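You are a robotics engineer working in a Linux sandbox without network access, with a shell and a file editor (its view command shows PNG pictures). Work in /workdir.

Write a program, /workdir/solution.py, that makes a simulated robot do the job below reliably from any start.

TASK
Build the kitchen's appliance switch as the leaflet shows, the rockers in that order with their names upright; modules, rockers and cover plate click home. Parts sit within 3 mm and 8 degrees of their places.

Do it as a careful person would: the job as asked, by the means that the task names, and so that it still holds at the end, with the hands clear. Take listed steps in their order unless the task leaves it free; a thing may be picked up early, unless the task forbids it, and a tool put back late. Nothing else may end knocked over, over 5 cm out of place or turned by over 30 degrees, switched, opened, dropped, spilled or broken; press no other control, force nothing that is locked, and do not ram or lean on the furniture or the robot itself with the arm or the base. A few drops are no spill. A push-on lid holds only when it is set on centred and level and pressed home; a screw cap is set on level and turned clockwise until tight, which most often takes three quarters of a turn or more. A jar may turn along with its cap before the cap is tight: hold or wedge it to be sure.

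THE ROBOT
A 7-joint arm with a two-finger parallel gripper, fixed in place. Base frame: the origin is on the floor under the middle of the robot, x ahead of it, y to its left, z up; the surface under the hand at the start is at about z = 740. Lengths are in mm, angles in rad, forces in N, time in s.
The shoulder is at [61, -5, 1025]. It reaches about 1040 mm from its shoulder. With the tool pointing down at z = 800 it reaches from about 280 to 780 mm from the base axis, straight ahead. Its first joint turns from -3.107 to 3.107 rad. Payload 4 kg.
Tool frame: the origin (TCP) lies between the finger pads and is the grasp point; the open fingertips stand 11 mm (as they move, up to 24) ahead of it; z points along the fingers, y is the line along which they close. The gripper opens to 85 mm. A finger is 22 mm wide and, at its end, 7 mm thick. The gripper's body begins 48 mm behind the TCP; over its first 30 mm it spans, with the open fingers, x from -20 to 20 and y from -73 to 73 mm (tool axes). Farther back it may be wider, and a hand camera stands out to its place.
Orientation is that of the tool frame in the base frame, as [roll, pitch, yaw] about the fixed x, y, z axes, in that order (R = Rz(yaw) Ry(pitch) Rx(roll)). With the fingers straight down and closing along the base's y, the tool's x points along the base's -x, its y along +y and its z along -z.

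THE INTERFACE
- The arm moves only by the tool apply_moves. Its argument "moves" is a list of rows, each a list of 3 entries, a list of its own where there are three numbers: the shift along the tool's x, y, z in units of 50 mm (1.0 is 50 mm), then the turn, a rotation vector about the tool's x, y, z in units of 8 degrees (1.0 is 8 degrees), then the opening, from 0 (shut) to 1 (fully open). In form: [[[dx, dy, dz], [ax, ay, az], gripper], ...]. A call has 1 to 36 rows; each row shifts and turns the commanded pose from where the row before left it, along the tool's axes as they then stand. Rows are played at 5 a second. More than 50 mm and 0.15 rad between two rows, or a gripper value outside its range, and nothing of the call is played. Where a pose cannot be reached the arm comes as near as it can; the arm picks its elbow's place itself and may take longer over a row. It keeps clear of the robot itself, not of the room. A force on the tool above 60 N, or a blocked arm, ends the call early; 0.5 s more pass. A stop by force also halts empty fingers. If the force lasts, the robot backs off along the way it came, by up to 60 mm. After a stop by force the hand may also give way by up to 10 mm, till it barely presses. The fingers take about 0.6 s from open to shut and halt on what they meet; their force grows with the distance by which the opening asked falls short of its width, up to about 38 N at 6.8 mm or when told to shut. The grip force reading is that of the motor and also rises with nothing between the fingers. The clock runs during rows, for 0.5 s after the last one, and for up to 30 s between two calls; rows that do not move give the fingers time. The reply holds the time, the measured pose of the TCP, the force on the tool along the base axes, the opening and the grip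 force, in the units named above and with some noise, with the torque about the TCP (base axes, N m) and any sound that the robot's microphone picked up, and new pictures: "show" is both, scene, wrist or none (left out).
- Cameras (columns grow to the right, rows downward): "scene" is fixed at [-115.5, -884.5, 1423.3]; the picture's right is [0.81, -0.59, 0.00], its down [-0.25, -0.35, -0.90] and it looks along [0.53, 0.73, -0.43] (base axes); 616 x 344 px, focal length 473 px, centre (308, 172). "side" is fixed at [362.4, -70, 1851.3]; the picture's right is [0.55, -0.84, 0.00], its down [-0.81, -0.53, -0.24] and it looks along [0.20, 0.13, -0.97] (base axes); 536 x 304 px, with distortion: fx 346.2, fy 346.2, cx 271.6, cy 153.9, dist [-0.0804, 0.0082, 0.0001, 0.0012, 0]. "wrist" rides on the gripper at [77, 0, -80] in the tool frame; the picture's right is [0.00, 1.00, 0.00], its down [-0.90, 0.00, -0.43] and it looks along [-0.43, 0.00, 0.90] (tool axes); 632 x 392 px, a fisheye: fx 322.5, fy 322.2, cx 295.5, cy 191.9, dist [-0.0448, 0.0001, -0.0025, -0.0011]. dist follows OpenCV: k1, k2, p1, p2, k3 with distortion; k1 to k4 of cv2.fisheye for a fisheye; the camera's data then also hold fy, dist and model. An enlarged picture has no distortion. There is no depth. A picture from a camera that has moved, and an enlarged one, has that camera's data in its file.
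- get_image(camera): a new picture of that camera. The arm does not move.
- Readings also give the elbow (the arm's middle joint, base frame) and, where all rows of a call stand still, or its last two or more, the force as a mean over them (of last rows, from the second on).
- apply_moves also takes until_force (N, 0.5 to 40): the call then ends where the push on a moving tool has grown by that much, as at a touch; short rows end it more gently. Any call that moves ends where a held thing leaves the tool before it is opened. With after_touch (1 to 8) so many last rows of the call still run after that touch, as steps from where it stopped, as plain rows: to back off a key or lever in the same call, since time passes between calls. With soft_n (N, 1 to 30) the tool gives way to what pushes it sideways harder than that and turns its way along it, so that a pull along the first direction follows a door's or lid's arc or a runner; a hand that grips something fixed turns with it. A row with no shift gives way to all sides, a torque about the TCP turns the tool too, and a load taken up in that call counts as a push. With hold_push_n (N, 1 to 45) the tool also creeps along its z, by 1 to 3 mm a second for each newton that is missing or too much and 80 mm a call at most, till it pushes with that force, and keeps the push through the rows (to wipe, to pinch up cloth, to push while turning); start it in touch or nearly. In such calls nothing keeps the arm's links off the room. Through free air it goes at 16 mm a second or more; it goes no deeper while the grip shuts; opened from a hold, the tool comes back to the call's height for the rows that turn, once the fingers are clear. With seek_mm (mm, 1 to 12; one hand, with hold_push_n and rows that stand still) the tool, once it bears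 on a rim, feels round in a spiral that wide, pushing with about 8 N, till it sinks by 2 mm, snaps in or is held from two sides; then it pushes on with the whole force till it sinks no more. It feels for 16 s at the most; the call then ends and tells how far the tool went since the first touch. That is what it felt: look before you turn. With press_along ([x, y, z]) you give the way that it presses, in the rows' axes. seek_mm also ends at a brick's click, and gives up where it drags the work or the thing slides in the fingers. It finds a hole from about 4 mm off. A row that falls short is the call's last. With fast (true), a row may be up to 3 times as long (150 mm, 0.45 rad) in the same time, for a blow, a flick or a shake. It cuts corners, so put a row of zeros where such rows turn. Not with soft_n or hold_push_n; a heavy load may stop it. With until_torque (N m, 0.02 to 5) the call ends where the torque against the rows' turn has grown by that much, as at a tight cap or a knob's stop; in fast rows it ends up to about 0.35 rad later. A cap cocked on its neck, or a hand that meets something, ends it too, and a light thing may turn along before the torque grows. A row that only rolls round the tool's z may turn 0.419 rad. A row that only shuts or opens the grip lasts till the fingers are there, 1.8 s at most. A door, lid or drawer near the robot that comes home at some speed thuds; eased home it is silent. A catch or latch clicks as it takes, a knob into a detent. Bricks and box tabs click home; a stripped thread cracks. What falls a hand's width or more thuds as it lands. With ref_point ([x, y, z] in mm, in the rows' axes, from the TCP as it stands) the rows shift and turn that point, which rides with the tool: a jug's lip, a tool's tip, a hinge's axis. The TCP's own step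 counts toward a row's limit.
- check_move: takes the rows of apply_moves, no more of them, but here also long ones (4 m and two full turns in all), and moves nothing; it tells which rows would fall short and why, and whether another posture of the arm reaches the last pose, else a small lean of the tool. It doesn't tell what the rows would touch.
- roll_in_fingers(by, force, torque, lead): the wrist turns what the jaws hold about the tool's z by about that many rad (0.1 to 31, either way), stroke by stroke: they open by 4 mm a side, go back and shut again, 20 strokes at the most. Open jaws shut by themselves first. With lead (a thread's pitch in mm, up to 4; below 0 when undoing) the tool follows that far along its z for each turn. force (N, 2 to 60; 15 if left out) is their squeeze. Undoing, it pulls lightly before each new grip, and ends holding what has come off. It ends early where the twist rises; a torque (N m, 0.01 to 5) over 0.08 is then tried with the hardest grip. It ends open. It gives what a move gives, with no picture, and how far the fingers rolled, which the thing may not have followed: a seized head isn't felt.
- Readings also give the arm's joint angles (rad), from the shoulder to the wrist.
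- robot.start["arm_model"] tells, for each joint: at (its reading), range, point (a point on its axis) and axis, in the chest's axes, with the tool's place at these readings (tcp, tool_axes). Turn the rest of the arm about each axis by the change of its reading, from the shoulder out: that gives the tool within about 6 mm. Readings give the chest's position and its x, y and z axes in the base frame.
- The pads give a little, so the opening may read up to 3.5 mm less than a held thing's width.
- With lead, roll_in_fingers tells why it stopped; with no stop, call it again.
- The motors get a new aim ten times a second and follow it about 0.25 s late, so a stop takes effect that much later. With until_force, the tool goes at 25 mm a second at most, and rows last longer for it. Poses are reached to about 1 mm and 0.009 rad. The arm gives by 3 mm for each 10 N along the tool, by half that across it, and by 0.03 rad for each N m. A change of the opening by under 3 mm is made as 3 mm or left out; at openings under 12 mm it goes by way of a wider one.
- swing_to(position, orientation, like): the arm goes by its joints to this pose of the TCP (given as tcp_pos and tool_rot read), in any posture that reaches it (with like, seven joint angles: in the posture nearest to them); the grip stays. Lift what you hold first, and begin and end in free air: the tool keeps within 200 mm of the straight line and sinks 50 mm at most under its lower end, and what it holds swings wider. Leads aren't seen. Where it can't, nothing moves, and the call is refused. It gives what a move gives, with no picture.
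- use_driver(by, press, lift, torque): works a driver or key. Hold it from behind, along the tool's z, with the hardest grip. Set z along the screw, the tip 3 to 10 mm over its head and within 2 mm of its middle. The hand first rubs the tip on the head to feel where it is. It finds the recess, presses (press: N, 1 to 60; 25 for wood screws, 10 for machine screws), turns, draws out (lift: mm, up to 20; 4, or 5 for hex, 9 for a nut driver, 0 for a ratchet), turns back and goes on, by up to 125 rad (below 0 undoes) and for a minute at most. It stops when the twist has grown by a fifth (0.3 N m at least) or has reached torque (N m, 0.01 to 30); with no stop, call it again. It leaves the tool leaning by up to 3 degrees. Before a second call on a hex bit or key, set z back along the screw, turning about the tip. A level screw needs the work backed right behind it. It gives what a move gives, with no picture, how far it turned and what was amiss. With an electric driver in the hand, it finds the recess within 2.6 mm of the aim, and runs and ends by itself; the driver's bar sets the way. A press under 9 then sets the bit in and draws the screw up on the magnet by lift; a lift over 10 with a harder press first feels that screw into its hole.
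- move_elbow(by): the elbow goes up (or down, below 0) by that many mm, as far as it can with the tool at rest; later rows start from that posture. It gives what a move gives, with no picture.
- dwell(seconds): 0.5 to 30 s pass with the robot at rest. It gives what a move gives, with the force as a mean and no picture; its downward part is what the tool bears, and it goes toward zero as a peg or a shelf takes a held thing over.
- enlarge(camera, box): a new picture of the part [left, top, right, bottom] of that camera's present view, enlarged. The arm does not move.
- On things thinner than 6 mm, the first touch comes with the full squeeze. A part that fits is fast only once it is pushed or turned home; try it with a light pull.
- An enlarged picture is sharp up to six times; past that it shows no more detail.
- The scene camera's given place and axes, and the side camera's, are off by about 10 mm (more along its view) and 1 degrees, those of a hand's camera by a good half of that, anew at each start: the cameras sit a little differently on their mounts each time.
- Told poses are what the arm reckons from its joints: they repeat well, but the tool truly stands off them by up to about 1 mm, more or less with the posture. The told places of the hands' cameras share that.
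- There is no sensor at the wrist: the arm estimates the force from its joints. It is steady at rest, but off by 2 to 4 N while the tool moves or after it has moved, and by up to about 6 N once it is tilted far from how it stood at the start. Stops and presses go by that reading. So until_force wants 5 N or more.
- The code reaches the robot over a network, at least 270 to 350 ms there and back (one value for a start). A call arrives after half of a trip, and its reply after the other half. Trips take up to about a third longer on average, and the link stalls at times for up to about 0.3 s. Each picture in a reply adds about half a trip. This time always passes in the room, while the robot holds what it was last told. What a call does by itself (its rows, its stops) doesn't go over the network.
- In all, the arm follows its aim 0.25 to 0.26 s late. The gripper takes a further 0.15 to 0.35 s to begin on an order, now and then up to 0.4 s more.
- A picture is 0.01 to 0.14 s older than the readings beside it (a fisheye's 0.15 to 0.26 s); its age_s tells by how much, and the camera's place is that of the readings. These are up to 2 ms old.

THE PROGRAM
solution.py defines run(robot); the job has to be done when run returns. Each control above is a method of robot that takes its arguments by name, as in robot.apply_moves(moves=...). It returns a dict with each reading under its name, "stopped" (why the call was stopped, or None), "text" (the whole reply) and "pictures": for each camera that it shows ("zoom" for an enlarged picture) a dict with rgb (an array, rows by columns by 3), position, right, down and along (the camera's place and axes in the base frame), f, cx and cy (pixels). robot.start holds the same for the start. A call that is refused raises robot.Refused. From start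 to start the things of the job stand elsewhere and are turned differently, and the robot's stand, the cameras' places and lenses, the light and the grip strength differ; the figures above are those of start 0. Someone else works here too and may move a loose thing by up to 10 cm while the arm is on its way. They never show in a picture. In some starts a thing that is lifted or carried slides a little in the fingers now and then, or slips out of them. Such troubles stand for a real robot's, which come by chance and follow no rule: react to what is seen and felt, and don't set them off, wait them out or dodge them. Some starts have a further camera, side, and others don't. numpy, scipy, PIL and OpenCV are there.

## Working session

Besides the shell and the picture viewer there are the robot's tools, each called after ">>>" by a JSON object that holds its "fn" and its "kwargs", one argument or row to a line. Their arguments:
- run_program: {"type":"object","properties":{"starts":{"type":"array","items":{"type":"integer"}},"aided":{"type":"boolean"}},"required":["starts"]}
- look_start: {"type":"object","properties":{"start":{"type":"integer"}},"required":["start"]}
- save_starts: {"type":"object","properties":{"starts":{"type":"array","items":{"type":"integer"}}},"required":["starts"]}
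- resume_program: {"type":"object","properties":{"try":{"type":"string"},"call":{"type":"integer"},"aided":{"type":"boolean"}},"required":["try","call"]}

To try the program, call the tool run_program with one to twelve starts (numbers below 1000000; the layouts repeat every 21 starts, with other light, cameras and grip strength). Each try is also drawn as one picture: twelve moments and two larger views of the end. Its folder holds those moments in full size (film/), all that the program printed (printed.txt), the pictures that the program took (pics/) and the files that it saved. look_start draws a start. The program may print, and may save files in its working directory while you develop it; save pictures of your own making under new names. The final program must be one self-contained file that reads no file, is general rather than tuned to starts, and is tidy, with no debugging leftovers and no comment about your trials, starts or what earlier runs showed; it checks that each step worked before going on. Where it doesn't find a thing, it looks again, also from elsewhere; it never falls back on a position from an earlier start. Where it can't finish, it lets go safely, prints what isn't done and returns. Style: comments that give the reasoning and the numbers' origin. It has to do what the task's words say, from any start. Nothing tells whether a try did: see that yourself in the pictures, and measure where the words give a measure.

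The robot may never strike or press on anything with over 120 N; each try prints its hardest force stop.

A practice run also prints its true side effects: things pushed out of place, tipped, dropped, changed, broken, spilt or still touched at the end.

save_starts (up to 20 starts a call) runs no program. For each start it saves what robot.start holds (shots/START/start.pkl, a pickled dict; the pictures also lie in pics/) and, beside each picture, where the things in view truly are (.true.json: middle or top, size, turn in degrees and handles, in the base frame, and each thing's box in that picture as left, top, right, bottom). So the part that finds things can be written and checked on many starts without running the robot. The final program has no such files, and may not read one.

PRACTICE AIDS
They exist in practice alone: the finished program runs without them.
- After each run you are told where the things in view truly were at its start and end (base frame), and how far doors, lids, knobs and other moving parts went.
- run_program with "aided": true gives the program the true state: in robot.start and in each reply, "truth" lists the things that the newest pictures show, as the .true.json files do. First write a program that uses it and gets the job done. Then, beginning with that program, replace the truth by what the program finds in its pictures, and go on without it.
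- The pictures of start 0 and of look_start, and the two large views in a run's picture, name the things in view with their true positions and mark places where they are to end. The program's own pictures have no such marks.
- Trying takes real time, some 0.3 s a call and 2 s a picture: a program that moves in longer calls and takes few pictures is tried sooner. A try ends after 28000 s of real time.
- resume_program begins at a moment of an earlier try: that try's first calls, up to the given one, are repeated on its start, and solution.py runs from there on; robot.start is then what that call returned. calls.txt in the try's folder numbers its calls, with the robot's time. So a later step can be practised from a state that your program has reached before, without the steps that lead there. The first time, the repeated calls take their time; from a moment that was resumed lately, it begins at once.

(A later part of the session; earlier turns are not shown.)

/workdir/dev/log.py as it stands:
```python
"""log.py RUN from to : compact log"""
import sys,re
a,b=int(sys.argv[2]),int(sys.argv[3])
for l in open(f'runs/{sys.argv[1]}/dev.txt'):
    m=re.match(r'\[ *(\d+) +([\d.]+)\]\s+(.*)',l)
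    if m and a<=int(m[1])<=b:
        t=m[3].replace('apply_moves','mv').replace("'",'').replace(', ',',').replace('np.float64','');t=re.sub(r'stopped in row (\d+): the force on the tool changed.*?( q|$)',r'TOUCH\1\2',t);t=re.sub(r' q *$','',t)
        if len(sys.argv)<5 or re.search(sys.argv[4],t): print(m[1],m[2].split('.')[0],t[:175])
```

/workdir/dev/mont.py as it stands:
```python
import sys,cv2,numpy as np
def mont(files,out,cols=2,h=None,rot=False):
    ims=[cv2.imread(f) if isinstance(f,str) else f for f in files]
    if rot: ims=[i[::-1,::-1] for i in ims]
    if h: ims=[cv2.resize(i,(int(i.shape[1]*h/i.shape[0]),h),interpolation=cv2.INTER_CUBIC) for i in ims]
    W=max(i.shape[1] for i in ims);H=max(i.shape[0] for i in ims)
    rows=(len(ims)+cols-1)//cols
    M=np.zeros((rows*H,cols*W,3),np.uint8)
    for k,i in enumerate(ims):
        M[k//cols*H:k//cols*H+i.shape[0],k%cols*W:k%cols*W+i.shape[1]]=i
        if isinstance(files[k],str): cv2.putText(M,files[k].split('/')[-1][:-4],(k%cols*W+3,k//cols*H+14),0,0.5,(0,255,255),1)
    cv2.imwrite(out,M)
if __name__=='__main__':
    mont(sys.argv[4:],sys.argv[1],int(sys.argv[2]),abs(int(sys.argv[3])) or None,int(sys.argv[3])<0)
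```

>>> {"fn": "run_program", "kwargs": {
  "starts": [244,245,246,247,248,249,250,251,252,253,254,255]
}}

```text
start 244: the program ran to its end; ended at 927 s after 525 calls; force stops 0; side effects: none; picture: runs/034_start244/film.png
truly, at the start (base frame, mm): grid frame middle [651.0, -349.0, 744.0], turned 35.0 degrees; switch module middle [518.0, 86.0, 752.0], turned 95.0 degrees; switch module middle [577.0, -58.0, 752.0], turned 8.0 degrees; switch module middle [429.0, -212.0, 752.0], turned -22.0 degrees; switch module middle [834.0, -2.0, 752.0], turned -11.0 degrees; switch module middle [505.0, -81.0, 752.0], turned 35.0 degrees; red hob rocker middle [539.0, 385.0, 746.0], turned -116.0 degrees; orange oven rocker middle [569.0, 229.0, 746.0], turned 10.0 degrees; blue fridge rocker middle [668.0, 338.0, 746.0], turned -30.0 degrees; green washer rocker middle [556.0, 461.0, 746.0], turned 25.0 degrees; yellow hood rocker middle [726.0, 404.0, 746.0], turned 153.0 degrees; steel cover plate middle [823.0, 228.0, 750.0], turned 89.0 degrees; appliance switch leaflet middle [359.0, 116.0, 873.0], turned 89.0 degrees
truly, at the end (base frame, mm): grid frame middle [650.0, 120.0, 796.0], turned 90.0 degrees; switch module middle [650.0, 70.0, 794.0], turned 90.0 degrees; switch module middle [650.0, 120.0, 794.0], turned 90.0 degrees; switch module middle [650.0, 170.0, 794.0], turned 90.0 degrees; switch module middle [650.0, 145.0, 794.0], turned 90.0 degrees; switch module middle [650.0, 95.0, 794.0], turned 90.0 degrees; red hob rocker middle [650.0, 70.0, 815.0], turned 90.0 degrees; orange oven rocker middle [650.0, 95.0, 815.0], turned 90.0 degrees; blue fridge rocker middle [650.0, 120.0, 815.0], turned 90.0 degrees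; green washer rocker middle [650.0, 145.0, 815.0], turned 90.0 degrees; yellow hood rocker middle [650.0, 170.0, 815.0], turned 90.0 degrees; steel cover plate middle [650.0, 120.0, 802.0], turned 90.0 degrees; appliance switch leaflet middle [359.0, 116.0, 873.0], turned 89.0 degrees
[525 927s] The switch is built.
calls 525 t 926.6 cpu 102

start 245: the program ran to its end; ended at 857 s after 464 calls; force stops 0; side effects: none; picture: runs/034_start245/film.png
truly, at the start (base frame, mm): grid frame middle [709.0, -179.0, 744.0], turned 83.0 degrees; switch module middle [837.0, -120.0, 752.0], turned 102.0 degrees; switch module middle [531.0, -207.0, 752.0], turned -174.0 degrees; switch module middle [501.0, -121.0, 752.0], turned 100.0 degrees; switch module middle [452.0, -305.0, 752.0], turned 141.0 degrees; switch module middle [540.0, -369.0, 752.0], turned -41.0 degrees; red hob rocker middle [736.0, 66.0, 746.0], turned -38.0 degrees; orange oven rocker middle [634.0, 349.0, 746.0], turned 75.0 degrees; blue fridge rocker middle [372.0, 413.0, 746.0], turned 35.0 degrees; green washer rocker middle [452.0, 207.0, 746.0], turned -43.0 degrees; yellow hood rocker middle [510.0, 118.0, 746.0], turned 31.0 degrees; steel cover plate middle [590.0, 243.0, 750.0], turned -166.0 degrees; appliance switch leaflet middle [308.0, 48.0, 873.0], turned 88.0 degrees
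truly, at the end (base frame, mm): grid frame middle [600.0, 70.0, 796.0], turned 90.0 degrees; switch module middle [600.0, 70.0, 794.0], turned 90.0 degrees; switch module middle [600.0, 45.0, 794.0], turned -90.0 degrees; switch module middle [600.0, 20.0, 794.0], turned 90.0 degrees; switch module middle [600.0, 95.0, 794.0], turned 90.0 degrees; switch module middle [600.0, 120.0, 794.0], turned -90.0 degrees; red hob rocker middle [600.0, 20.0, 815.0], turned 90.0 degrees; orange oven rocker middle [600.0, 45.0, 815.0], turned 90.0 degrees; blue fridge rocker middle [600.0, 70.0, 815.0], turned 90.0 degrees; green washer rocker middle [600.0, 95.0, 815.0], turned 90.0 degrees; yellow hood rocker middle [600.0, 120.0, 815.0], turned 91.0 degrees; steel cover plate middle [600.0, 70.0, 802.0], turned 90.0 degrees; appliance switch leaflet middle [308.0, 48.0, 873.0], turned 88.0 degrees
[464 856s] The switch is built.
calls 464 t 856.2 cpu 93

start 246: the program ran to its end; ended at 875 s after 486 calls; force stops 0; side effects: none; picture: runs/034_start246/film.png
truly, at the start (base frame, mm): grid frame middle [533.0, 517.0, 744.0], turned -13.0 degrees; switch module middle [804.0, 391.0, 752.0], turned -27.0 degrees; switch module middle [679.0, 620.0, 752.0], turned 169.0 degrees; switch module middle [490.0, 419.0, 752.0], turned 121.0 degrees; switch module middle [686.0, 428.0, 752.0], turned -76.0 degrees; switch module middle [429.0, 239.0, 752.0], turned 27.0 degrees; red hob rocker middle [704.0, 149.0, 746.0], turned 48.0 degrees; orange oven rocker middle [604.0, -212.0, 746.0], turned 55.0 degrees; blue fridge rocker middle [462.0, -1.0, 746.0], turned -42.0 degrees; green washer rocker middle [552.0, -135.0, 746.0], turned 89.0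 degrees; yellow hood rocker middle [665.0, -125.0, 746.0], turned 160.0 degrees; steel cover plate middle [424.0, 122.0, 750.0], turned -31.0 degrees
truly, at the end (base frame, mm): grid frame middle [600.0, 180.0, 796.0], turned -90.0 degrees; switch module middle [600.0, 155.0, 794.0], turned -90.0 degrees; switch module middle [600.0, 130.0, 794.0], turned 90.0 degrees; switch module middle [600.0, 205.0, 794.0], turned 90.0 degrees; switch module middle [600.0, 180.0, 794.0], turned -90.0 degrees; switch module middle [600.0, 230.0, 794.0], turned -90.0 degrees; red hob rocker middle [600.0, 230.0, 815.0], turned -90.0 degrees; orange oven rocker middle [600.0, 205.0, 815.0], turned -90.0 degrees; blue fridge rocker middle [600.0, 180.0, 815.0], turned -90.0 degrees; green washer rocker middle [600.0, 155.0, 815.0], turned -90.0 degrees; yellow hood rocker middle [600.0, 130.0, 815.0], turned -90.0 degrees; steel cover plate middle [600.0, 180.0, 802.0], turned -90.0 degrees; appliance switch leaflet middle [868.0, 102.0, 873.0], turned -91.0 degrees
[486 874s] The switch is built.
calls 486 t 874.3 cpu 88

start 247: the program ran to its end; ended at 891 s after 468 calls; force stops 0; side effects: none; picture: runs/034_start247/film.png
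truly, at the start (base frame, mm): grid frame middle [719.0, -185.0, 744.0], turned -85.0 degrees; switch module middle [553.0, -497.0, 752.0], turned -110.0 degrees; switch module middle [491.0, -380.0, 752.0], turned 0.0 degrees; switch module middle [479.0, -94.0, 752.0], turned 180.0 degrees; switch module middle [724.0, -340.0, 752.0], turned -8.0 degrees; switch module middle [551.0, -215.0, 752.0], turned 94.0 degrees; red hob rocker middle [502.0, 113.0, 746.0], turned 76.0 degrees; orange oven rocker middle [466.0, -21.0, 746.0], turned -53.0 degrees; blue fridge rocker middle [608.0, 168.0, 746.0], turned -3.0 degrees; green washer rocker middle [516.0, 363.0, 746.0], turned 71.0 degrees; yellow hood rocker middle [572.0, 118.0, 746.0], turned 98.0 degrees; steel cover plate middle [733.0, 103.0, 750.0], turned -22.0 degrees; appliance switch leaflet middle [322.0, -18.0, 873.0], turned 89.0 degrees
truly, at the end (base frame, mm): grid frame middle [601.0, -30.0, 796.0], turned -90.0 degrees; switch module middle [600.0, 20.0, 794.0], turned -90.0 degrees; switch module middle [601.0, -5.0, 794.0], turned 90.0 degrees; switch module middle [601.0, -80.0, 794.0], turned -90.0 degrees; switch module middle [601.0, -30.0, 794.0], turned 90.0 degrees; switch module middle [601.0, -55.0, 794.0], turned 90.0 degrees; red hob rocker middle [601.0, -80.0, 815.0], turned 90.0 degrees; orange oven rocker middle [601.0, -55.0, 815.0], turned 90.0 degrees; blue fridge rocker middle [601.0, -30.0, 815.0], turned 91.0 degrees; green washer rocker middle [601.0, -5.0, 815.0], turned 90.0 degrees; yellow hood rocker middle [600.0, 20.0, 815.0], turned 90.0 degrees; steel cover plate middle [600.0, -30.0, 802.0], turned -90.0 degrees; appliance switch leaflet middle [322.0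, -18.0, 873.0], turned 89.0 degrees
[82 172s] Trying again: the fingers met something over the module.
[468 890s] The switch is built.
calls 468 t 890.1 cpu 121

start 248: the program ran to its end; ended at 896 s after 500 calls; force stops 0; side effects: none; picture: runs/034_start248/film.png
truly, at the start (base frame, mm): grid frame middle [686.0, -276.0, 744.0], turned 106.0 degrees; switch module middle [801.0, -75.0, 752.0], turned 120.0 degrees; switch module middle [561.0, -328.0, 752.0], turned -137.0 degrees; switch module middle [384.0, -201.0, 752.0], turned -124.0 degrees; switch module middle [415.0, -320.0, 752.0], turned 112.0 degrees; switch module middle [532.0, -133.0, 752.0], turned -72.0 degrees; red hob rocker middle [736.0, 95.0, 746.0], turned -156.0 degrees; orange oven rocker middle [638.0, 479.0, 746.0], turned 55.0 degrees; blue fridge rocker middle [562.0, 242.0, 746.0], turned 16.0 degrees; green washer rocker middle [464.0, 341.0, 746.0], turned 134.0 degrees; yellow hood rocker middle [477.0, 134.0, 746.0], turned -49.0 degrees; steel cover plate middle [805.0, 231.0, 750.0], turned 75.0 degrees; appliance switch leaflet middle [304.0, 73.0, 873.0], turned 90.0 degrees
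truly, at the end (base frame, mm): grid frame middle [600.0, 70.0, 796.0], turned 90.0 degrees; switch module middle [600.0, 45.0, 794.0], turned 90.0 degrees; switch module middle [600.0, 95.0, 794.0], turned -90.0 degrees; switch module middle [600.0, 70.0, 794.0], turned -90.0 degrees; switch module middle [600.0, 120.0, 794.0], turned -90.0 degrees; switch module middle [600.0, 20.0, 794.0], turned -90.0 degrees; red hob rocker middle [600.0, 20.0, 815.0], turned 90.0 degrees; orange oven rocker middle [600.0, 45.0, 815.0], turned 90.0 degrees; blue fridge rocker middle [600.0, 70.0, 815.0], turned 90.0 degrees; green washer rocker middle [600.0, 95.0, 815.0], turned 90.0 degrees; yellow hood rocker middle [600.0, 120.0, 815.0], turned 90.0 degrees; steel cover plate middle [600.0, 70.0, 802.0], turned 90.0 degrees; appliance switch leaflet middle [304.0, 73.0, 873.0], turned 90.0 degrees
[500 895s] The switch is built.
calls 500 t 894.8 cpu 95

start 249: the program ran to its end; ended at 1165 s after 644 calls; force stops 0; side effects: none; picture: runs/034_start249/film.png
truly, at the start (base frame, mm): grid frame middle [615.0, -96.0, 744.0], turned -91.0 degrees; switch module middle [697.0, -14.0, 752.0], turned -176.0 degrees; switch module middle [722.0, 114.0, 752.0], turned -51.0 degrees; switch module middle [522.0, -82.0, 752.0], turned -68.0 degrees; switch module middle [456.0, -246.0, 752.0], turned 167.0 degrees; switch module middle [519.0, 86.0, 752.0], turned 168.0 degrees; red hob rocker middle [416.0, 384.0, 746.0], turned 7.0 degrees; orange oven rocker middle [587.0, 554.0, 746.0], turned -127.0 degrees; blue fridge rocker middle [792.0, 361.0, 746.0], turned 163.0 degrees; green washer rocker middle [738.0, 271.0, 746.0], turned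 -77.0 degrees; yellow hood rocker middle [730.0, 429.0, 746.0], turned 32.0 degrees; steel cover plate middle [500.0, 486.0, 750.0], turned 97.0 degrees; appliance switch leaflet middle [347.0, 120.0, 873.0], turned 85.0 degrees
truly, at the end (base frame, mm): grid frame middle [600.0, 170.0, 796.0], turned -90.0 degrees; switch module middle [600.0, 145.0, 794.0], turned -90.0 degrees; switch module middle [600.0, 195.0, 794.0], turned -90.0 degrees; switch module middle [600.0, 170.0, 794.0], turned -90.0 degrees; switch module middle [600.0, 220.0, 794.0], turned -90.0 degrees; switch module middle [600.0, 120.0, 794.0], turned -90.0 degrees; red hob rocker middle [600.0, 120.0, 815.0], turned 90.0 degrees; orange oven rocker middle [600.0, 145.0, 815.0], turned 90.0 degrees; blue fridge rocker middle [600.0, 170.0, 815.0], turned 90.0 degrees; green washer rocker middle [600.0, 195.0, 815.0], turned 90.0 degrees; yellow hood rocker middle [600.0, 220.0, 815.0], turned 91.0 degrees; steel cover plate middle [600.0, 170.0, 802.0], turned 90.0 degrees; appliance switch leaflet middle [347.0, 120.0, 873.0], turned 85.0 degrees
[61 141s] Trying again: the fingers did not close on the frame.
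[68 149s] Trying again: the frame is no longer where it was.
[417 758s] Trying again: the arm did not get there (stopped in row 5: the held thing left the tool; the commanded pose is now the measured one).
[644 1164s] The switch is built.
calls 644 t 1164.5 cpu 139

start 250: the program ran to its end; ended at 920 s after 497 calls; force stops 0; side effects: none; picture: runs/034_start250/film.png
truly, at the start (base frame, mm): grid frame middle [496.0, 348.0, 744.0], turned -87.0 degrees; switch module middle [476.0, 511.0, 752.0], turned -170.0 degrees; switch module middle [531.0, 199.0, 752.0], turned 55.0 degrees; switch module middle [605.0, 318.0, 752.0], turned 64.0 degrees; switch module middle [725.0, 137.0, 752.0], turned -135.0 degrees; switch module middle [708.0, 216.0, 752.0], turned 45.0 degrees; red hob rocker middle [678.0, -48.0, 746.0], turned 171.0 degrees; orange oven rocker middle [560.0, -204.0, 746.0], turned -93.0 degrees; blue fridge rocker middle [476.0, -111.0, 746.0], turned -137.0 degrees; green washer rocker middle [653.0, -273.0, 746.0], turned -43.0 degrees; yellow hood rocker middle [709.0, 6.0, 746.0], turned -138.0 degrees; steel cover plate middle [459.0, 69.0, 750.0], turned -50.0 degrees
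truly, at the end (base frame, mm): grid frame middle [600.0, 80.0, 796.0], turned -90.0 degrees; switch module middle [600.0, 30.0, 794.0], turned 90.0 degrees; switch module middle [600.0, 105.0, 794.0], turned 90.0 degrees; switch module middle [600.0, 55.0, 794.0], turned -90.0 degrees; switch module middle [600.0, 80.0, 794.0], turned -90.0 degrees; switch module middle [600.0, 130.0, 794.0], turned 90.0 degrees; red hob rocker middle [600.0, 130.0, 815.0], turned -90.0 degrees; orange oven rocker middle [600.0, 105.0, 815.0], turned -90.0 degrees; blue fridge rocker middle [600.0, 80.0, 815.0], turned -89.0 degrees; green washer rocker middle [600.0, 55.0, 815.0], turned -90.0 degrees; yellow hood rocker middle [600.0, 30.0, 815.0], turned -90.0 degrees; steel cover plate middle [600.0, 80.0, 802.0], turned -90.0 degrees; appliance switch leaflet middle [896.0, 70.0, 873.0], turned -90.0 degrees
[102 203s] Trying again: the module is no longer where it was.
[497 920s] The switch is built.
calls 497 t 919.6 cpu 94

start 251: the program ran to its end; ended at 980 s after 527 calls; force stops 0; side effects: none; picture: runs/034_start251/film.png
truly, at the start (base frame, mm): grid frame middle [451.0, 547.0, 744.0], turned 136.0 degrees; switch module middle [713.0, 319.0, 752.0], turned 157.0 degrees; switch module middle [450.0, 240.0, 752.0], turned 147.0 degrees; switch module middle [740.0, 219.0, 752.0], turned 39.0 degrees; switch module middle [488.0, 388.0, 752.0], turned 76.0 degrees; switch module middle [649.0, 395.0, 752.0], turned 48.0 degrees; red hob rocker middle [659.0, -237.0, 746.0], turned -31.0 degrees; orange oven rocker middle [573.0, 14.0, 746.0], turned -160.0 degrees; blue fridge rocker middle [758.0, -195.0, 746.0], turned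 -95.0 degrees; green washer rocker middle [725.0, -2.0, 746.0], turned -123.0 degrees; yellow hood rocker middle [509.0, 23.0, 746.0], turned 122.0 degrees; steel cover plate middle [519.0, -82.0, 750.0], turned 161.0 degrees
truly, at the end (base frame, mm): grid frame middle [600.0, 180.0, 796.0], turned 90.0 degrees; switch module middle [600.0, 205.0, 794.0], turned 90.0 degrees; switch module middle [600.0, 155.0, 794.0], turned 90.0 degrees; switch module middle [601.0, 230.0, 794.0], turned 90.0 degrees; switch module middle [600.0, 180.0, 794.0], turned -90.0 degrees; switch module middle [600.0, 130.0, 794.0], turned 90.0 degrees; red hob rocker middle [601.0, 230.0, 815.0], turned -90.0 degrees; orange oven rocker middle [600.0, 205.0, 815.0], turned -90.0 degrees; blue fridge rocker middle [600.0, 180.0, 815.0], turned -90.0 degrees; green washer rocker middle [600.0, 155.0, 815.0], turned -90.0 degrees; yellow hood rocker middle [600.0, 130.0, 815.0], turned -90.0 degrees; steel cover plate middle [600.0, 180.0, 802.0], turned -90.0 degrees; appliance switch leaflet middle [890.0, 168.0, 873.0], turned -90.0 degrees
[320 600s] Trying again: the module must be taken another way.
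[527 979s] The switch is built.
calls 527 t 979.1 cpu 97

start 252: the program ran to its end; ended at 1003 s after 546 calls; force stops 0; side effects: none; picture: runs/034_start252/film.png
truly, at the start (base frame, mm): grid frame middle [480.0, 233.0, 744.0], turned -173.0 degrees; switch module middle [573.0, 418.0, 752.0], turned -108.0 degrees; switch module middle [878.0, 377.0, 752.0], turned -47.0 degrees; switch module middle [653.0, 314.0, 752.0], turned -33.0 degrees; switch module middle [748.0, 222.0, 752.0], turned -82.0 degrees; switch module middle [714.0, 569.0, 752.0], turned -51.0 degrees; red hob rocker middle [598.0, -104.0, 746.0], turned 101.0 degrees; orange oven rocker middle [555.0, 52.0, 746.0], turned 160.0 degrees; blue fridge rocker middle [681.0, -341.0, 746.0], turned -13.0 degrees; green washer rocker middle [480.0, 13.0, 746.0], turned 112.0 degrees; yellow hood rocker middle [795.0, 103.0, 746.0], turned -156.0 degrees; steel cover plate middle [623.0, -169.0, 750.0], turned 2.0 degrees
truly, at the end (base frame, mm): grid frame middle [650.0, 80.0, 796.0], turned 90.0 degrees; switch module middle [650.0, 80.0, 794.0], turned -90.0 degrees; switch module middle [651.0, 55.0, 794.0], turned -90.0 degrees; switch module middle [650.0, 105.0, 794.0], turned -90.0 degrees; switch module middle [650.0, 130.0, 794.0], turned -90.0 degrees; switch module middle [651.0, 30.0, 794.0], turned -90.0 degrees; red hob rocker middle [650.0, 130.0, 815.0], turned -90.0 degrees; orange oven rocker middle [650.0, 105.0, 815.0], turned -90.0 degrees; blue fridge rocker middle [650.0, 80.0, 815.0], turned -90.0 degrees; green washer rocker middle [651.0, 55.0, 815.0], turned -90.0 degrees; yellow hood rocker middle [651.0, 30.0, 815.0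], turned -90.0 degrees; steel cover plate middle [650.0, 80.0, 802.0], turned 90.0 degrees; appliance switch leaflet middle [942.0, 89.0, 873.0], turned -89.0 degrees
[106 211s] Trying again: the arm did not get there (stopped in row 8: the held thing left the tool; the commanded pose is now the measured one).
[546 1002s] The switch is built.
calls 546 t 1001.8 cpu 106

start 253: the program ran to its end; ended at 1006 s after 556 calls; force stops 0; side effects: none; picture: runs/034_start253/film.png
truly, at the start (base frame, mm): grid frame middle [819.0, -1.0, 744.0], turned -94.0 degrees; switch module middle [460.0, 76.0, 752.0], turned 40.0 degrees; switch module middle [544.0, -92.0, 752.0], turned -123.0 degrees; switch module middle [486.0, 318.0, 752.0], turned 81.0 degrees; switch module middle [558.0, -11.0, 752.0], turned -29.0 degrees; switch module middle [481.0, 158.0, 752.0], turned 36.0 degrees; red hob rocker middle [523.0, 419.0, 746.0], turned -10.0 degrees; orange oven rocker middle [468.0, 528.0, 746.0], turned -34.0 degrees; blue fridge rocker middle [742.0, 286.0, 746.0], turned -155.0 degrees; green washer rocker middle [285.0, 548.0, 746.0], turned -25.0 degrees; yellow hood rocker middle [475.0, 599.0, 746.0], turned 86.0 degrees; steel cover plate middle [697.0, 525.0, 750.0], turned -80.0 degrees; appliance switch leaflet middle [308.0, 251.0, 873.0], turned 91.0 degrees
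truly, at the end (base frame, mm): grid frame middle [600.0, 271.0, 796.0], turned -90.0 degrees; switch module middle [600.0, 246.0, 794.0], turned 90.0 degrees; switch module middle [600.0, 296.0, 794.0], turned -90.0 degrees; switch module middle [600.0, 221.0, 794.0], turned 90.0 degrees; switch module middle [600.0, 271.0, 794.0], turned 90.0 degrees; switch module middle [600.0, 321.0, 794.0], turned -90.0 degrees; red hob rocker middle [600.0, 221.0, 815.0], turned -89.0 degrees; orange oven rocker middle [600.0, 246.0, 815.0], turned 90.0 degrees; blue fridge rocker middle [600.0, 271.0, 815.0], turned 90.0 degrees; green washer rocker middle [600.0, 296.0, 815.0], turned 90.0 degrees; yellow hood rocker middle [600.0, 321.0, 815.0], turned 90.0 degrees; steel cover plate middle [600.0, 270.0, 802.0], turned -90.0 degrees; appliance switch leaflet middle [308.0, 251.0, 873.0], turned 91.0 degrees
[556 1005s] Not done: red rocker.
calls 556 t 1005.4 cpu 105

start 254: the program ran to its end; ended at 1210 s after 637 calls; force stops 0; side effects: none; picture: runs/034_start254/film.png
truly, at the start (base frame, mm): grid frame middle [95.0, -584.0, 744.0], turned 40.0 degrees; switch module middle [557.0, -602.0, 752.0], turned 28.0 degrees; switch module middle [416.0, -641.0, 752.0], turned 24.0 degrees; switch module middle [355.0, -576.0, 752.0], turned 40.0 degrees; switch module middle [535.0, -695.0, 752.0], turned 126.0 degrees; switch module middle [373.0, -510.0, 752.0], turned 21.0 degrees; red hob rocker middle [634.0, -137.0, 746.0], turned 173.0 degrees; orange oven rocker middle [457.0, -355.0, 746.0], turned -37.0 degrees; blue fridge rocker middle [613.0, -277.0, 746.0], turned 112.0 degrees; green washer rocker middle [696.0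, -31.0, 746.0], turned 132.0 degrees; yellow hood rocker middle [646.0, -333.0, 746.0], turned 152.0 degrees; steel cover plate middle [753.0, -450.0, 750.0], turned 129.0 degrees; appliance switch leaflet middle [309.0, -294.0, 873.0], turned 48.0 degrees
truly, at the end (base frame, mm): grid frame middle [544.0, -446.0, 796.0], turned 45.0 degrees; switch module middle [580.0, -411.0, 794.0], turned 45.0 degrees; switch module middle [544.0, -446.0, 794.0], turned 45.0 degrees; switch module middle [527.0, -464.0, 794.0], turned 45.0 degrees; switch module middle [562.0, -428.0, 794.0], turned 45.0 degrees; switch module middle [509.0, -482.0, 794.0], turned 45.0 degrees; red hob rocker middle [509.0, -482.0, 815.0], turned 45.0 degrees; orange oven rocker middle [527.0, -464.0, 815.0], turned 45.0 degrees; blue fridge rocker middle [544.0, -446.0, 815.0], turned 45.0 degrees; green washer rocker middle [562.0, -428.0, 815.0], turned 45.0 degrees; yellow hood rocker middle [580.0, -411.0, 815.0], turned 45.0 degrees; steel cover plate middle [544.0, -446.0, 802.0], turned 45.0 degrees; appliance switch leaflet middle [309.0, -294.0, 873.0], turned 48.0 degrees
[81 175s] Trying again: the arm did not get there (stopped in row 1: the held thing left the tool; the commanded pose is now the measured one).
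[397 742s] Trying again: the arm did not get there (stopped in row 7: the held thing left the tool; the commanded pose is now the measured one).
[497 916s] Trying again: the blue rocker will not stand where it can be taken.
[600 1106s] Trying again: the arm did not get there (stopped in row 8: the held thing left the tool; the commanded pose is now the measured one).
[637 1210s] The switch is built.
calls 637 t 1209.7 cpu 160

start 255: the program ran to its end; ended at 939 s after 531 calls; force stops 0; side effects: none; picture: runs/034_start255/film.png
truly, at the start (base frame, mm): grid frame middle [465.0, 97.0, 744.0], turned -97.0 degrees; switch module middle [750.0, 482.0, 752.0], turned 137.0 degrees; switch module middle [694.0, 213.0, 752.0], turned -152.0 degrees; switch module middle [779.0, 147.0, 752.0], turned 166.0 degrees; switch module middle [607.0, 266.0, 752.0], turned 18.0 degrees; switch module middle [748.0, 14.0, 752.0], turned -157.0 degrees; red hob rocker middle [781.0, -204.0, 746.0], turned 124.0 degrees; orange oven rocker middle [693.0, -330.0, 746.0], turned -106.0 degrees; blue fridge rocker middle [732.0, -114.0, 746.0], turned -88.0 degrees; green washer rocker middle [636.0, -180.0, 746.0], turned 115.0 degrees; yellow hood rocker middle [498.0, -95.0, 746.0], turned 49.0 degrees; steel cover plate middle [476.0, -210.0, 750.0], turned -5.0 degrees
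truly, at the end (base frame, mm): grid frame middle [650.0, 30.0, 796.0], turned -90.0 degrees; switch module middle [650.0, -20.0, 794.0], turned 90.0 degrees; switch module middle [650.0, 55.0, 794.0], turned -90.0 degrees; switch module middle [650.0, 80.0, 794.0], turned 90.0 degrees; switch module middle [650.0, 30.0, 794.0], turned -90.0 degrees; switch module middle [650.0, 5.0, 794.0], turned 90.0 degrees; red hob rocker middle [650.0, 80.0, 815.0], turned -90.0 degrees; orange oven rocker middle [650.0, 55.0, 815.0], turned -90.0 degrees; blue fridge rocker middle [650.0, 30.0, 815.0], turned -90.0 degrees; green washer rocker middle [650.0, 5.0, 815.0], turned -89.0 degrees; yellow hood rocker middle [650.0, -20.0, 815.0], turned -90.0 degrees; steel cover plate middle [650.0, 30.0, 802.0], turned 90.0 degrees; appliance switch leaflet middle [925.0, 89.0, 873.0], turned -88.0 degrees
[531 938s] The switch is built.
calls 531 t 938.3 cpu 98
```

```bash
cd /workdir; python dev/log.py 034_start253 0 600 'red|PRINT|mount' | cut -c1-200 | head -40
```

```text
29 61 order [red,orange,blue,green,yellow] 0.08
40 91 recognise [module,rocker] [522.0,418.0] -> red rocker [520.6,419.4,738.7,0.0,-0.1,170.7] 0.75 2.91
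52 118 > mount [frame]
88 176 > mount [module]
158 301 > mount [module]
218 407 > mount [module]
277 512 > mount [module]
319 586 > mount [module]
362 670 > mount [red rocker]
365 674 > take [red rocker]
368 678 track red rocker True moved [-1.11,-0.8,0.97] [0.0,0.1,-0.1] 0.85 0.55
374 691 track red rocker True moved [-0.75,-0.03,-0.42] [0.1,0.5,-0.1] 0.83 0.22
380 700 > press [red rocker]
386 712 > mount [orange rocker]
411 757 > mount [blue rocker]
451 824 > mount [green rocker]
477 872 > mount [yellow rocker]
516 937 > mount [cover]
553 1000 mv 3  tcp [598.2,271.7,862.8] F [-0.1,0.3,-1.0] gap 42.4 0.0  stopped in row 2: the held thing left the tool; the commanded pose is now the measured one
556 1005 PRINT Not done: red rocker.
```

```bash
cd /workdir; python dev/log.py 034_start254 385 520 'rocker|PRINT|mount|park' | cut -c1-200 | head -70; cat dev/show.py
```

```text
386 723 > mount [blue rocker]
389 726 > take [blue rocker]
392 730 track blue rocker True moved [-0.13,0.05,0.51] [0.0,-0.1,-0.0] 0.93 0.53
397 741 PRINT Trying again: the arm did not get there (stopped in row 7: the held thing left the tool; the commanded pose is now the measured one).
402 746 recognise [rocker] [559.0,-330.0] -> blue rocker [559.0,-331.1,752.9,179.9,0.0,-146.5] 0.82 1.53
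403 746 relocation blue rocker (cost,(0.54),w,23.0,lean,0) 2.82
403 746 > take [blue rocker]
406 755 track blue rocker True moved [0.18,-0.47,-0.21] [-0.1,0.0,0.2] 0.81 0.64
410 764 > park []
411 764 track blue rocker True moved [-0.19,-0.06,0.86] [0.2,0.3,0.3] 0.76 0.46
413 767 track blue rocker True moved [0.57,0.1,0.51] [-0.6,0.3,-0.3] 0.7 1.05
418 775 track blue rocker True moved [-0.01,-0.68,-1.33] [-0.1,0.0,0.5] 0.81 0.55
418 775 relocation blue rocker (cost,(1.1),w,30.0,lean,45) 0.42
418 775 > take [blue rocker]
422 784 track blue rocker True moved [-0.25,0.63,-0.61] [-0.0,-0.2,-0.1] 0.83 0.5
426 793 > park []
427 793 track blue rocker True moved [-0.68,-0.48,1.42] [0.0,-15.9,0.6] 0.82 0.41
429 795 track blue rocker True moved [0.12,0.06,-0.9] [0.0,0.2,0.1] 0.83 0.46
434 804 track blue rocker True moved [1.6,0.9,0.11] [0.0,0.3,-0.4] 0.89 0.51
434 804 relocation blue rocker (cost,(1.1),w,30.0,lean,45) 0.58
434 804 > take [blue rocker]
438 814 track blue rocker True moved [0.78,-0.18,0.25] [-0.0,-0.1,0.0] 0.8 0.56
442 823 > park []
443 823 track blue rocker True moved [-1.54,-0.52,0.74] [-0.3,-0.6,0.4] 0.82 0.48
446 832 track blue rocker True moved [0.89,0.13,0.32] [-0.0,0.4,-0.0] 0.82 0.47
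451 840 track blue rocker True moved [1.22,0.92,-0.33] [0.1,-0.1,-0.0] 0.88 0.5
451 840 relocation blue rocker (cost,(0.13),w,30.0,lean,0) 0.89
451 840 > take [blue rocker]
454 844 track blue rocker True moved [0.32,0.05,0.63] [-0.0,0.1,-0.1] 0.97 0.54
458 854 > park []
459 854 track blue rocker True moved [1.63,0.07,0.03] [-0.1,-0.1,-0.1] 0.92 0.43
461 856 track blue rocker True moved [-0.26,-0.42,0.21] [0.1,0.2,-0.2] 0.86 0.43
466 863 track blue rocker True moved [1.0,0.12,0.1] [0.1,0.1,-0.1] 0.97 0.55
466 863 relocation blue rocker (cost,(0.13),w,30.0,lean,0) 0.88
466 863 > take [blue rocker]
469 867 track blue rocker True moved [0.43,0.09,0.11] [0.0,0.1,-0.1] 0.97 0.55
473 876 > park []
474 876 track blue rocker True moved [0.27,0.07,0.35] [0.0,0.0,-0.1] 0.93 0.42
476 879 track blue rocker True moved [-0.66,0.05,0.36] [0.0,0.0,0.2] 0.89 0.41
481 886 track blue rocker True moved [1.23,0.08,-0.13] [-0.0,0.1,-0.1] 0.98 0.47
481 886 relocation blue rocker (cost,(1.1),w,30.0,lean,45) 0.26
481 886 > take [blue rocker]
485 897 track blue rocker True moved [0.54,-0.0,-0.31] [0.3,0.1,-0.2] 0.9 0.55
489 906 > park []
490 906 track blue rocker True moved [0.61,-0.21,-2.84] [-0.4,-16.7,-0.1] 0.95 0.41
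492 909 track blue rocker True moved [0.39,-0.14,0.32] [-0.1,0.1,0.0] 0.94 0.45
497 916 track blue rocker True moved [0.42,0.66,5.32] [-0.2,0.1,-0.0] 0.89 0.55
497 916 PRINT Trying again: the blue rocker will not stand where it can be taken.
499 918 relocation blue rocker (cost,(1.26),w,30.0,lean,35) 0.53
499 918 > take [blue rocker]
503 927 track blue rocker True moved [-1.1,0.42,0.88] [0.3,0.1,0.0] 0.95 0.58
507 936 > park []
508 936 track blue rocker True moved [-1.39,-0.35,0.49] [0.1,-0.5,0.0] 0.89 0.47
511 946 track blue rocker True moved [-0.56,0.12,-0.45] [-0.0,0.0,0.2] 0.92 0.47
517 953 recognise [rocker] [601.0,-240.0] -> blue rocker [600.4,-240.1,740.6,0.0,-0.0,100.1] 0.98 1.68
517 953 > take [blue rocker]
import sys;sys.path.insert(0,'dev')
from replay import *
run='runs/'+sys.argv[1];F=files(run)
mont([F[int(n)][:-5]+'.png' for n in sys.argv[2:]],'dev/a.png',4,330)
```

```bash
cd /workdir; python dev/show.py 034_start253 40 367 368 374; python dev/log.py 034_start253 362 386 | cut -c1-160
```

```text
362 670 mv 3  tcp [599.3,322.3,880.2] F [-0.6,0.6,-0.9] gap 0.0 29.8  
362 670 > mount [red rocker]
363 674 mv 16  tcp [553.5,248.6,1046.4] F [-0.3,-0.4,-0.8] gap 85.2 0.0   q [0.07,0.35,-0.55,1.58,0.3,0.84,-0.24]
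364 674 scan 8 -> 8 0.24
365 674 > take [red rocker]
366 678 mv 8  tcp [520.1,419.5,824.3] F [-0.6,0.8,-1.2] gap 44.5 0.0   q [0.61,0.97,-0.3,1.08,0.27,1.13,-1.06]
367 678 scan 8 -> 8 0.22
368 678 track red rocker True moved [-1.11,-0.8,0.97] [0.0,0.1,-0.1] 0.85 0.55
369 681 mv 2  tcp [520.9,418.9,810.0] F [-1.1,0.3,-0.9] gap 44.5 0.0  
370 684 mv 10 {until_force: 8} tcp [520.7,419.5,764.8] F [-0.4,0.2,-0.5] gap 44.5 0.0   q [0.61,1.04,-0.27,1.11,0.28,1.02,-1.06]
371 686 mv 1  tcp [520.9,419.8,765.5] F [-0.4,-0.8,-0.2] gap 30.0 36.8  
372 688 mv 2  tcp [520.8,419.3,790.5] F [-1.2,0.5,-1.3] gap 30.0 37.0  
372 688 > set_in []
373 691 mv 14  tcp [600.1,220.7,851.2] F [-0.4,-0.1,-0.6] gap 30.0 36.8   q [0.4,0.83,0.03,1.24,-0.02,1.09,-1.93]
374 691 track red rocker True moved [-0.75,-0.03,-0.42] [0.1,0.5,-0.1] 0.83 0.22
375 691 locate [0.5,-0.1,0.8,4.9,2.3,-0.4] 0.77 0.6 0.25
376 694 mv 1  tcp [600.0,222.2,849.3] F [-1.3,0.0,-0.6] gap 30.0 37.0  
377 695 mv 1 {until_force: 8} tcp [600.3,222.4,844.9] F [1.3,-0.6,0.1] gap 30.0 36.6  
378 698 mv 6 {until_force: 8} tcp [599.5,222.5,836.3] F [-1.0,-0.1,0.7] gap 30.0 37.1  TOUCH6
379 699 mv 1  tcp [599.5,222.5,836.2] F [-1.1,0.0,-0.2] gap 43.9 0.0  
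380 700 mv 1  tcp [598.8,222.1,857.6] F [-0.3,0.4,-1.0] gap 43.9 0.1  
380 700 > press [red rocker]
381 702 mv 1  tcp [598.8,221.5,854.5] F [-0.2,1.4,-1.8] gap 0.0 29.8  
382 704 mv 8 {until_force: 6} tcp [599.4,221.8,845.0] F [-0.8,0.5,-0.1] gap 0.0 30.1  TOUCH7 q [0.41,0.83,0.04,1.26,-0.03,1.06,-1.93]
383 706 mv 8 {hold_push_n: 18} tcp [599.8,222.0,844.5] F [-4.1,-0.9,17.5] gap 0.0 27.0   q [0.41,0.83,0.04,1.26,-0.03,1.04,-1.93]
384 709 mv 8 {hold_push_n: 27} tcp [599.6,221.7,843.6] F [-7.9,-3.2,26.8] gap 0.0 27.0 snap  q [0.41,0.83,0.04,1.27,-0.03,1.04,-1.93]
385 710 mv 3  tcp [598.7,221.3,894.7] F [-0.4,0.6,-1.9] gap 0.0 29.8  
386 712 mv 3  tcp [599.1,221.5,894.7] F [-0.2,1.0,-1.0] gap 0.0 29.7  
386 712 > mount [orange rocker]
```

View /workdir/dev/a.png

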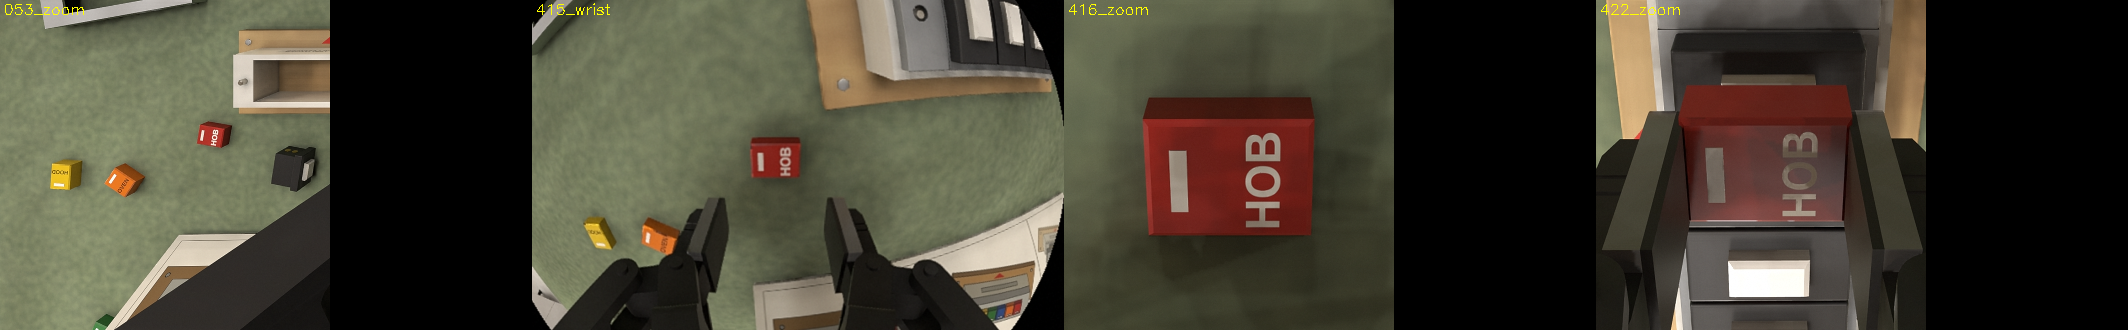

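```bash
cd /workdir; cat dev/replay.py; cat dev/t_loop.py | head -40; du -sh runs; ls runs | wc -l; python dev/log.py 034_start254 402 517 'mv 1 |park|take|relocation' | cut -c1-110 | head -50
```

```text
"""Offline replay of logged recognise/track calls."""
import pickle,sys,json,glob;sys.path.insert(0,'dev')
from core import *
from mont import mont
SH={s.name:s for s in (BOX,FRAME,MODULE,ROCKER,COVER,LEAFLET)}
import functools
@functools.cache
def files(run):
    calls=[e[1] for e in pickle.load(open(run+'/log.pkl','rb'))['log'] if e[0]=='call' and e[2] in('enlarge','get_image')]
    fs=sorted((f for f in glob.glob(f'{run}/pics/*.json') if '/000_' not in f),key=lambda f:int(f.split('/')[-1].split('_')[0]))
    return dict(zip(calls[::-1],fs[::-1]))
def pic(run,n):
    f=files(run)[n];p=json.load(open(f));p['rgb']=cv2.imread(f[:-5]+'.png')[:,:,::-1];return p
class R:
    def __init__(s,run,D,n): s.start=dict(D['start'],pictures=dict(wrist=pic_start(run)));s.run,s.n=run,n
    def enlarge(s,**k): return dict(pictures=dict(zoom=pic(s.run,s.n)))
    def get_image(s,**k): return dict(pictures=dict(wrist=pic(s.run,s.n)))
def pic_start(run):
    p=json.load(open(f'{run}/pics/000_wrist.json'));p['rgb']=cv2.imread(f'{run}/pics/000_wrist.png')[:,:,::-1];return p
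def bench(run,D,n,w):
    r=R(run,D,n);a=Arm(r);b=Bench(r,a);a.gap=w['gap'];a.tool=w['tool'];b.level,b.mount,b.doubt=w['level'],w['mount'],w['doubt']
    for sh,name,place,loose in w['things']:
        t=Thing(SH[sh],place,name);t.loose=loose;b.things.append(t)
    for sh,off in w.get('built',[]): b.things[0].shape=b.things[0].shape.joined(SH[sh],off)
    b.lacking=SH.get(w.get('lacking'))
    if w['held'] is not None: b.held,b.hold=b.things[w['held']],w['hold']
    z=b.zoom
    def zoom(*x,**k): b.last=z(*x,**k);return b.last
    b.zoom=zoom
    return b
def draw(v,shape,place,txt=''):
    im=(255*(v.rgb[:,:,::-1]/255.)**.65).astype(np.uint8).copy()
    if place is not None:
        pts,px,nm=v.outline(shape,place);o,c=v.ridges(px,nm,4);g=(c*np.exp(-.5*(o/1.2)**2)).max(1)
        for u,k in zip(px,g): cv2.circle(im,tuple(int(a*16) for a in u),26,(0,255,0) if k>.4 else (0,0,255),-1,cv2.LINE_AA,4)
    cv2.putText(im,txt,(5,22),0,.7,(0,255,255),2);return im
def redo(run,D,e):
    b=bench(run,D,e[1],e[2])
    if e[0]=='recognise':
        t=b.recognise([SH[s] for s in e[3]],e[4]);return b,t
    t=b.things[e[2]['index'][0]];k=dict(e[5]);t.fallen=e[2].get('fallen',False)
    if not np.allclose(t.place,e[2]['guess']): k['instead']=t;t=Thing(t.shape,e[2]['guess'],t.name)
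    return b,(t if b.track(t,*e[4],**k) else None)
if __name__=='__main__':
    run='runs/'+sys.argv[1];D=pickle.load(open(run+'/log.pkl','rb'));want=[int(a) for a in sys.argv[2:]];ims=[]
    for e in D['log']:
        if e[0] in('recognise','track') and e[1] in want:
            b,t=redo(run,D,e);ims.append(draw(b.last,t and t.shape,t and t.place,f'{e[1]} {t and t.name}'))
            print(e[1],e[0],t and (t.name,t.place[:3,3].round(1),t.up.round(2)))
    mont(ims,'dev/a.png',3 if len(ims)<7 else 4,632 if len(ims)<4 else 460)
import sys;sys.path.insert(0,'dev')
from dry import *
from replay import pic_start
def job_at(run,call):
    D=pickle.load(open(f'runs/{run}/log.pkl','rb'));st=dict(D['start'],pictures=dict(wrist=pic_start('runs/'+run)))
    w=[(e[3] if e[0]=='scan' else e[2]) for e in D['log'] if e[0] in('scan','track') and e[1]>call][0]
    rep=[e[4] for e in D['log'] if e[0]=='call' and e[1]<=call and 'joint angles' in e[4]][-1]
    r=Fake(dict(st));j=Job(r);b=j.bench;j.arm.note(rep);j.arm.aim=j.arm.tool;r.q=j.arm.joints;r.T=j.arm.tool
    for sh,name,place,loose in w['things']:
        t=Thing(SH[sh],place,name);t.loose=loose;b.things.append(t)
    for sh,off in w['built']: b.things[0].shape=b.things[0].shape.joined(SH[sh],off)
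    b.level,b.doubt,b.bare=w['level'],1,D['bare'];j.box=b.things[0];j.anchor=j.box.place
    j.seats={'module':[shift(-50,0,MODULE_SEAT),shift(-50,0,MODULE_SEAT)@HALF_TURN]}
    return j
if __name__=='__main__':
    j=job_at('011_start4',79);b=j.bench;arm=j.arm
    part=[t for t in b.things if t.name=='module'][0];print(part.place[:3,3],arm.joints)
    for g in j.takeable(part,grasps(part.shape,part.up,Z)):
        tool=part.place@g.tool;q=j.chain.solve(tool[None])[0][0]
        rt=arm.route(arm.joints,arm.aim,shift(0,0,HOVER)@tool,b.room(g.opening))
        lifted=shift(0,0,LIFT)@tool;jt=j.chain.solve(lifted[None])[0][0]
        pk=j.parking(part,inverse(g.tool),g.opening,part.shape.rests[0],jt,lifted)
        print(round(g.cost,2),g.width,g.opening,j.chain.to_polar(tool[None])[0].round(2),q.round(2),bool(rt),pk is not None)
8.8G	runs
144
403 746 relocation blue rocker (cost,(0.54),w,23.0,lean,0) 2.82
403 746 > take [blue rocker]
409 763 mv 1  tcp [559.0,-331.4,767.0] F [0.5,-1.3,0.5] gap 22.9 50.0  
410 764 mv 1  tcp [558.7,-331.0,792.0] F [1.1,-1.7,0.3] gap 22.9 49.7  
410 764 > park []
414 769 mv 1  tcp [600.3,-240.1,777.3] F [0.7,-0.6,0.7] gap 22.9 49.3  
416 773 mv 1  tcp [600.6,-240.2,767.1] F [0.8,-0.3,1.7] gap 36.7 0.0  
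418 775 relocation blue rocker (cost,(1.1),w,30.0,lean,45) 0.42
418 775 > take [blue rocker]
425 792 mv 1  tcp [589.9,-250.3,766.3] F [-0.1,-1.5,1.3] gap 30.1 49.9  
426 793 mv 1  tcp [589.8,-250.2,791.3] F [0.1,-1.4,0.9] gap 30.1 49.0  
426 793 > park []
430 798 mv 1  tcp [593.1,-247.2,782.4] F [-0.1,-1.6,0.5] gap 30.1 49.6  
432 801 mv 1  tcp [592.7,-247.5,771.9] F [0.7,-1.3,-0.7] gap 43.9 0.0  
434 804 relocation blue rocker (cost,(1.1),w,30.0,lean,45) 0.58
434 804 > take [blue rocker]
441 821 mv 1  tcp [588.0,-251.7,767.1] F [0.6,-1.2,-0.1] gap 30.1 49.8  
442 823 > park []
447 834 mv 1  tcp [595.9,-219.2,778.1] F [0.0,0.4,1.1] gap 30.1 49.5  
449 838 mv 1  tcp [595.8,-219.1,767.2] F [-0.2,-0.2,1.8] gap 43.9 0.1  
451 840 relocation blue rocker (cost,(0.13),w,30.0,lean,0) 0.89
451 840 > take [blue rocker]
457 852 mv 1  tcp [599.2,-239.4,768.9] F [0.8,0.3,0.5] gap 30.1 49.7  
458 854 > park []
462 858 mv 1  tcp [599.8,-238.8,778.5] F [1.1,-0.5,-1.3] gap 30.1 49.3  
464 862 mv 1  tcp [600.2,-239.2,768.8] F [0.7,-1.4,-0.8] gap 43.9 0.1  
466 863 relocation blue rocker (cost,(0.13),w,30.0,lean,0) 0.88
466 863 > take [blue rocker]
472 875 mv 1  tcp [599.5,-239.8,769.3] F [1.2,-1.6,0.2] gap 30.1 50.0  
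473 876 > park []
477 881 mv 1  tcp [600.3,-240.1,779.3] F [0.7,-1.3,-0.1] gap 30.1 49.7  
479 885 mv 1  tcp [600.2,-239.7,769.2] F [0.4,-0.8,-0.1] gap 43.9 0.0  
481 886 relocation blue rocker (cost,(1.1),w,30.0,lean,45) 0.26
481 886 > take [blue rocker]
488 905 mv 1  tcp [590.1,-256.6,767.7] F [1.1,-2.1,-0.4] gap 30.1 50.3  
489 906 > park []
493 911 mv 1  tcp [591.1,-255.0,787.6] F [1.2,-2.3,0.3] gap 30.1 50.2  
495 914 mv 1  tcp [590.8,-254.6,772.7] F [0.9,-2.0,1.1] gap 43.9 0.0  
497 916 PRINT Trying again: the blue rocker will not stand where it can be taken.
499 918 relocation blue rocker (cost,(1.26),w,30.0,lean,35) 0.53
499 918 > take [blue rocker]
506 935 mv 1  tcp [587.2,-259.4,769.4] F [0.4,-0.7,0.7] gap 30.1 49.6  
507 936 mv 1  tcp [587.2,-259.2,794.1] F [0.8,-1.6,-1.1] gap 30.1 49.4  
507 936 > park []
512 948 mv 1  tcp [597.4,-222.0,776.8] F [0.9,0.5,1.9] gap 30.1 49.6  
514 951 mv 1  tcp [597.1,-222.0,762.7] F [1.2,-0.3,1.1] gap 43.9 0.1  
517 953 > take [blue rocker]
```

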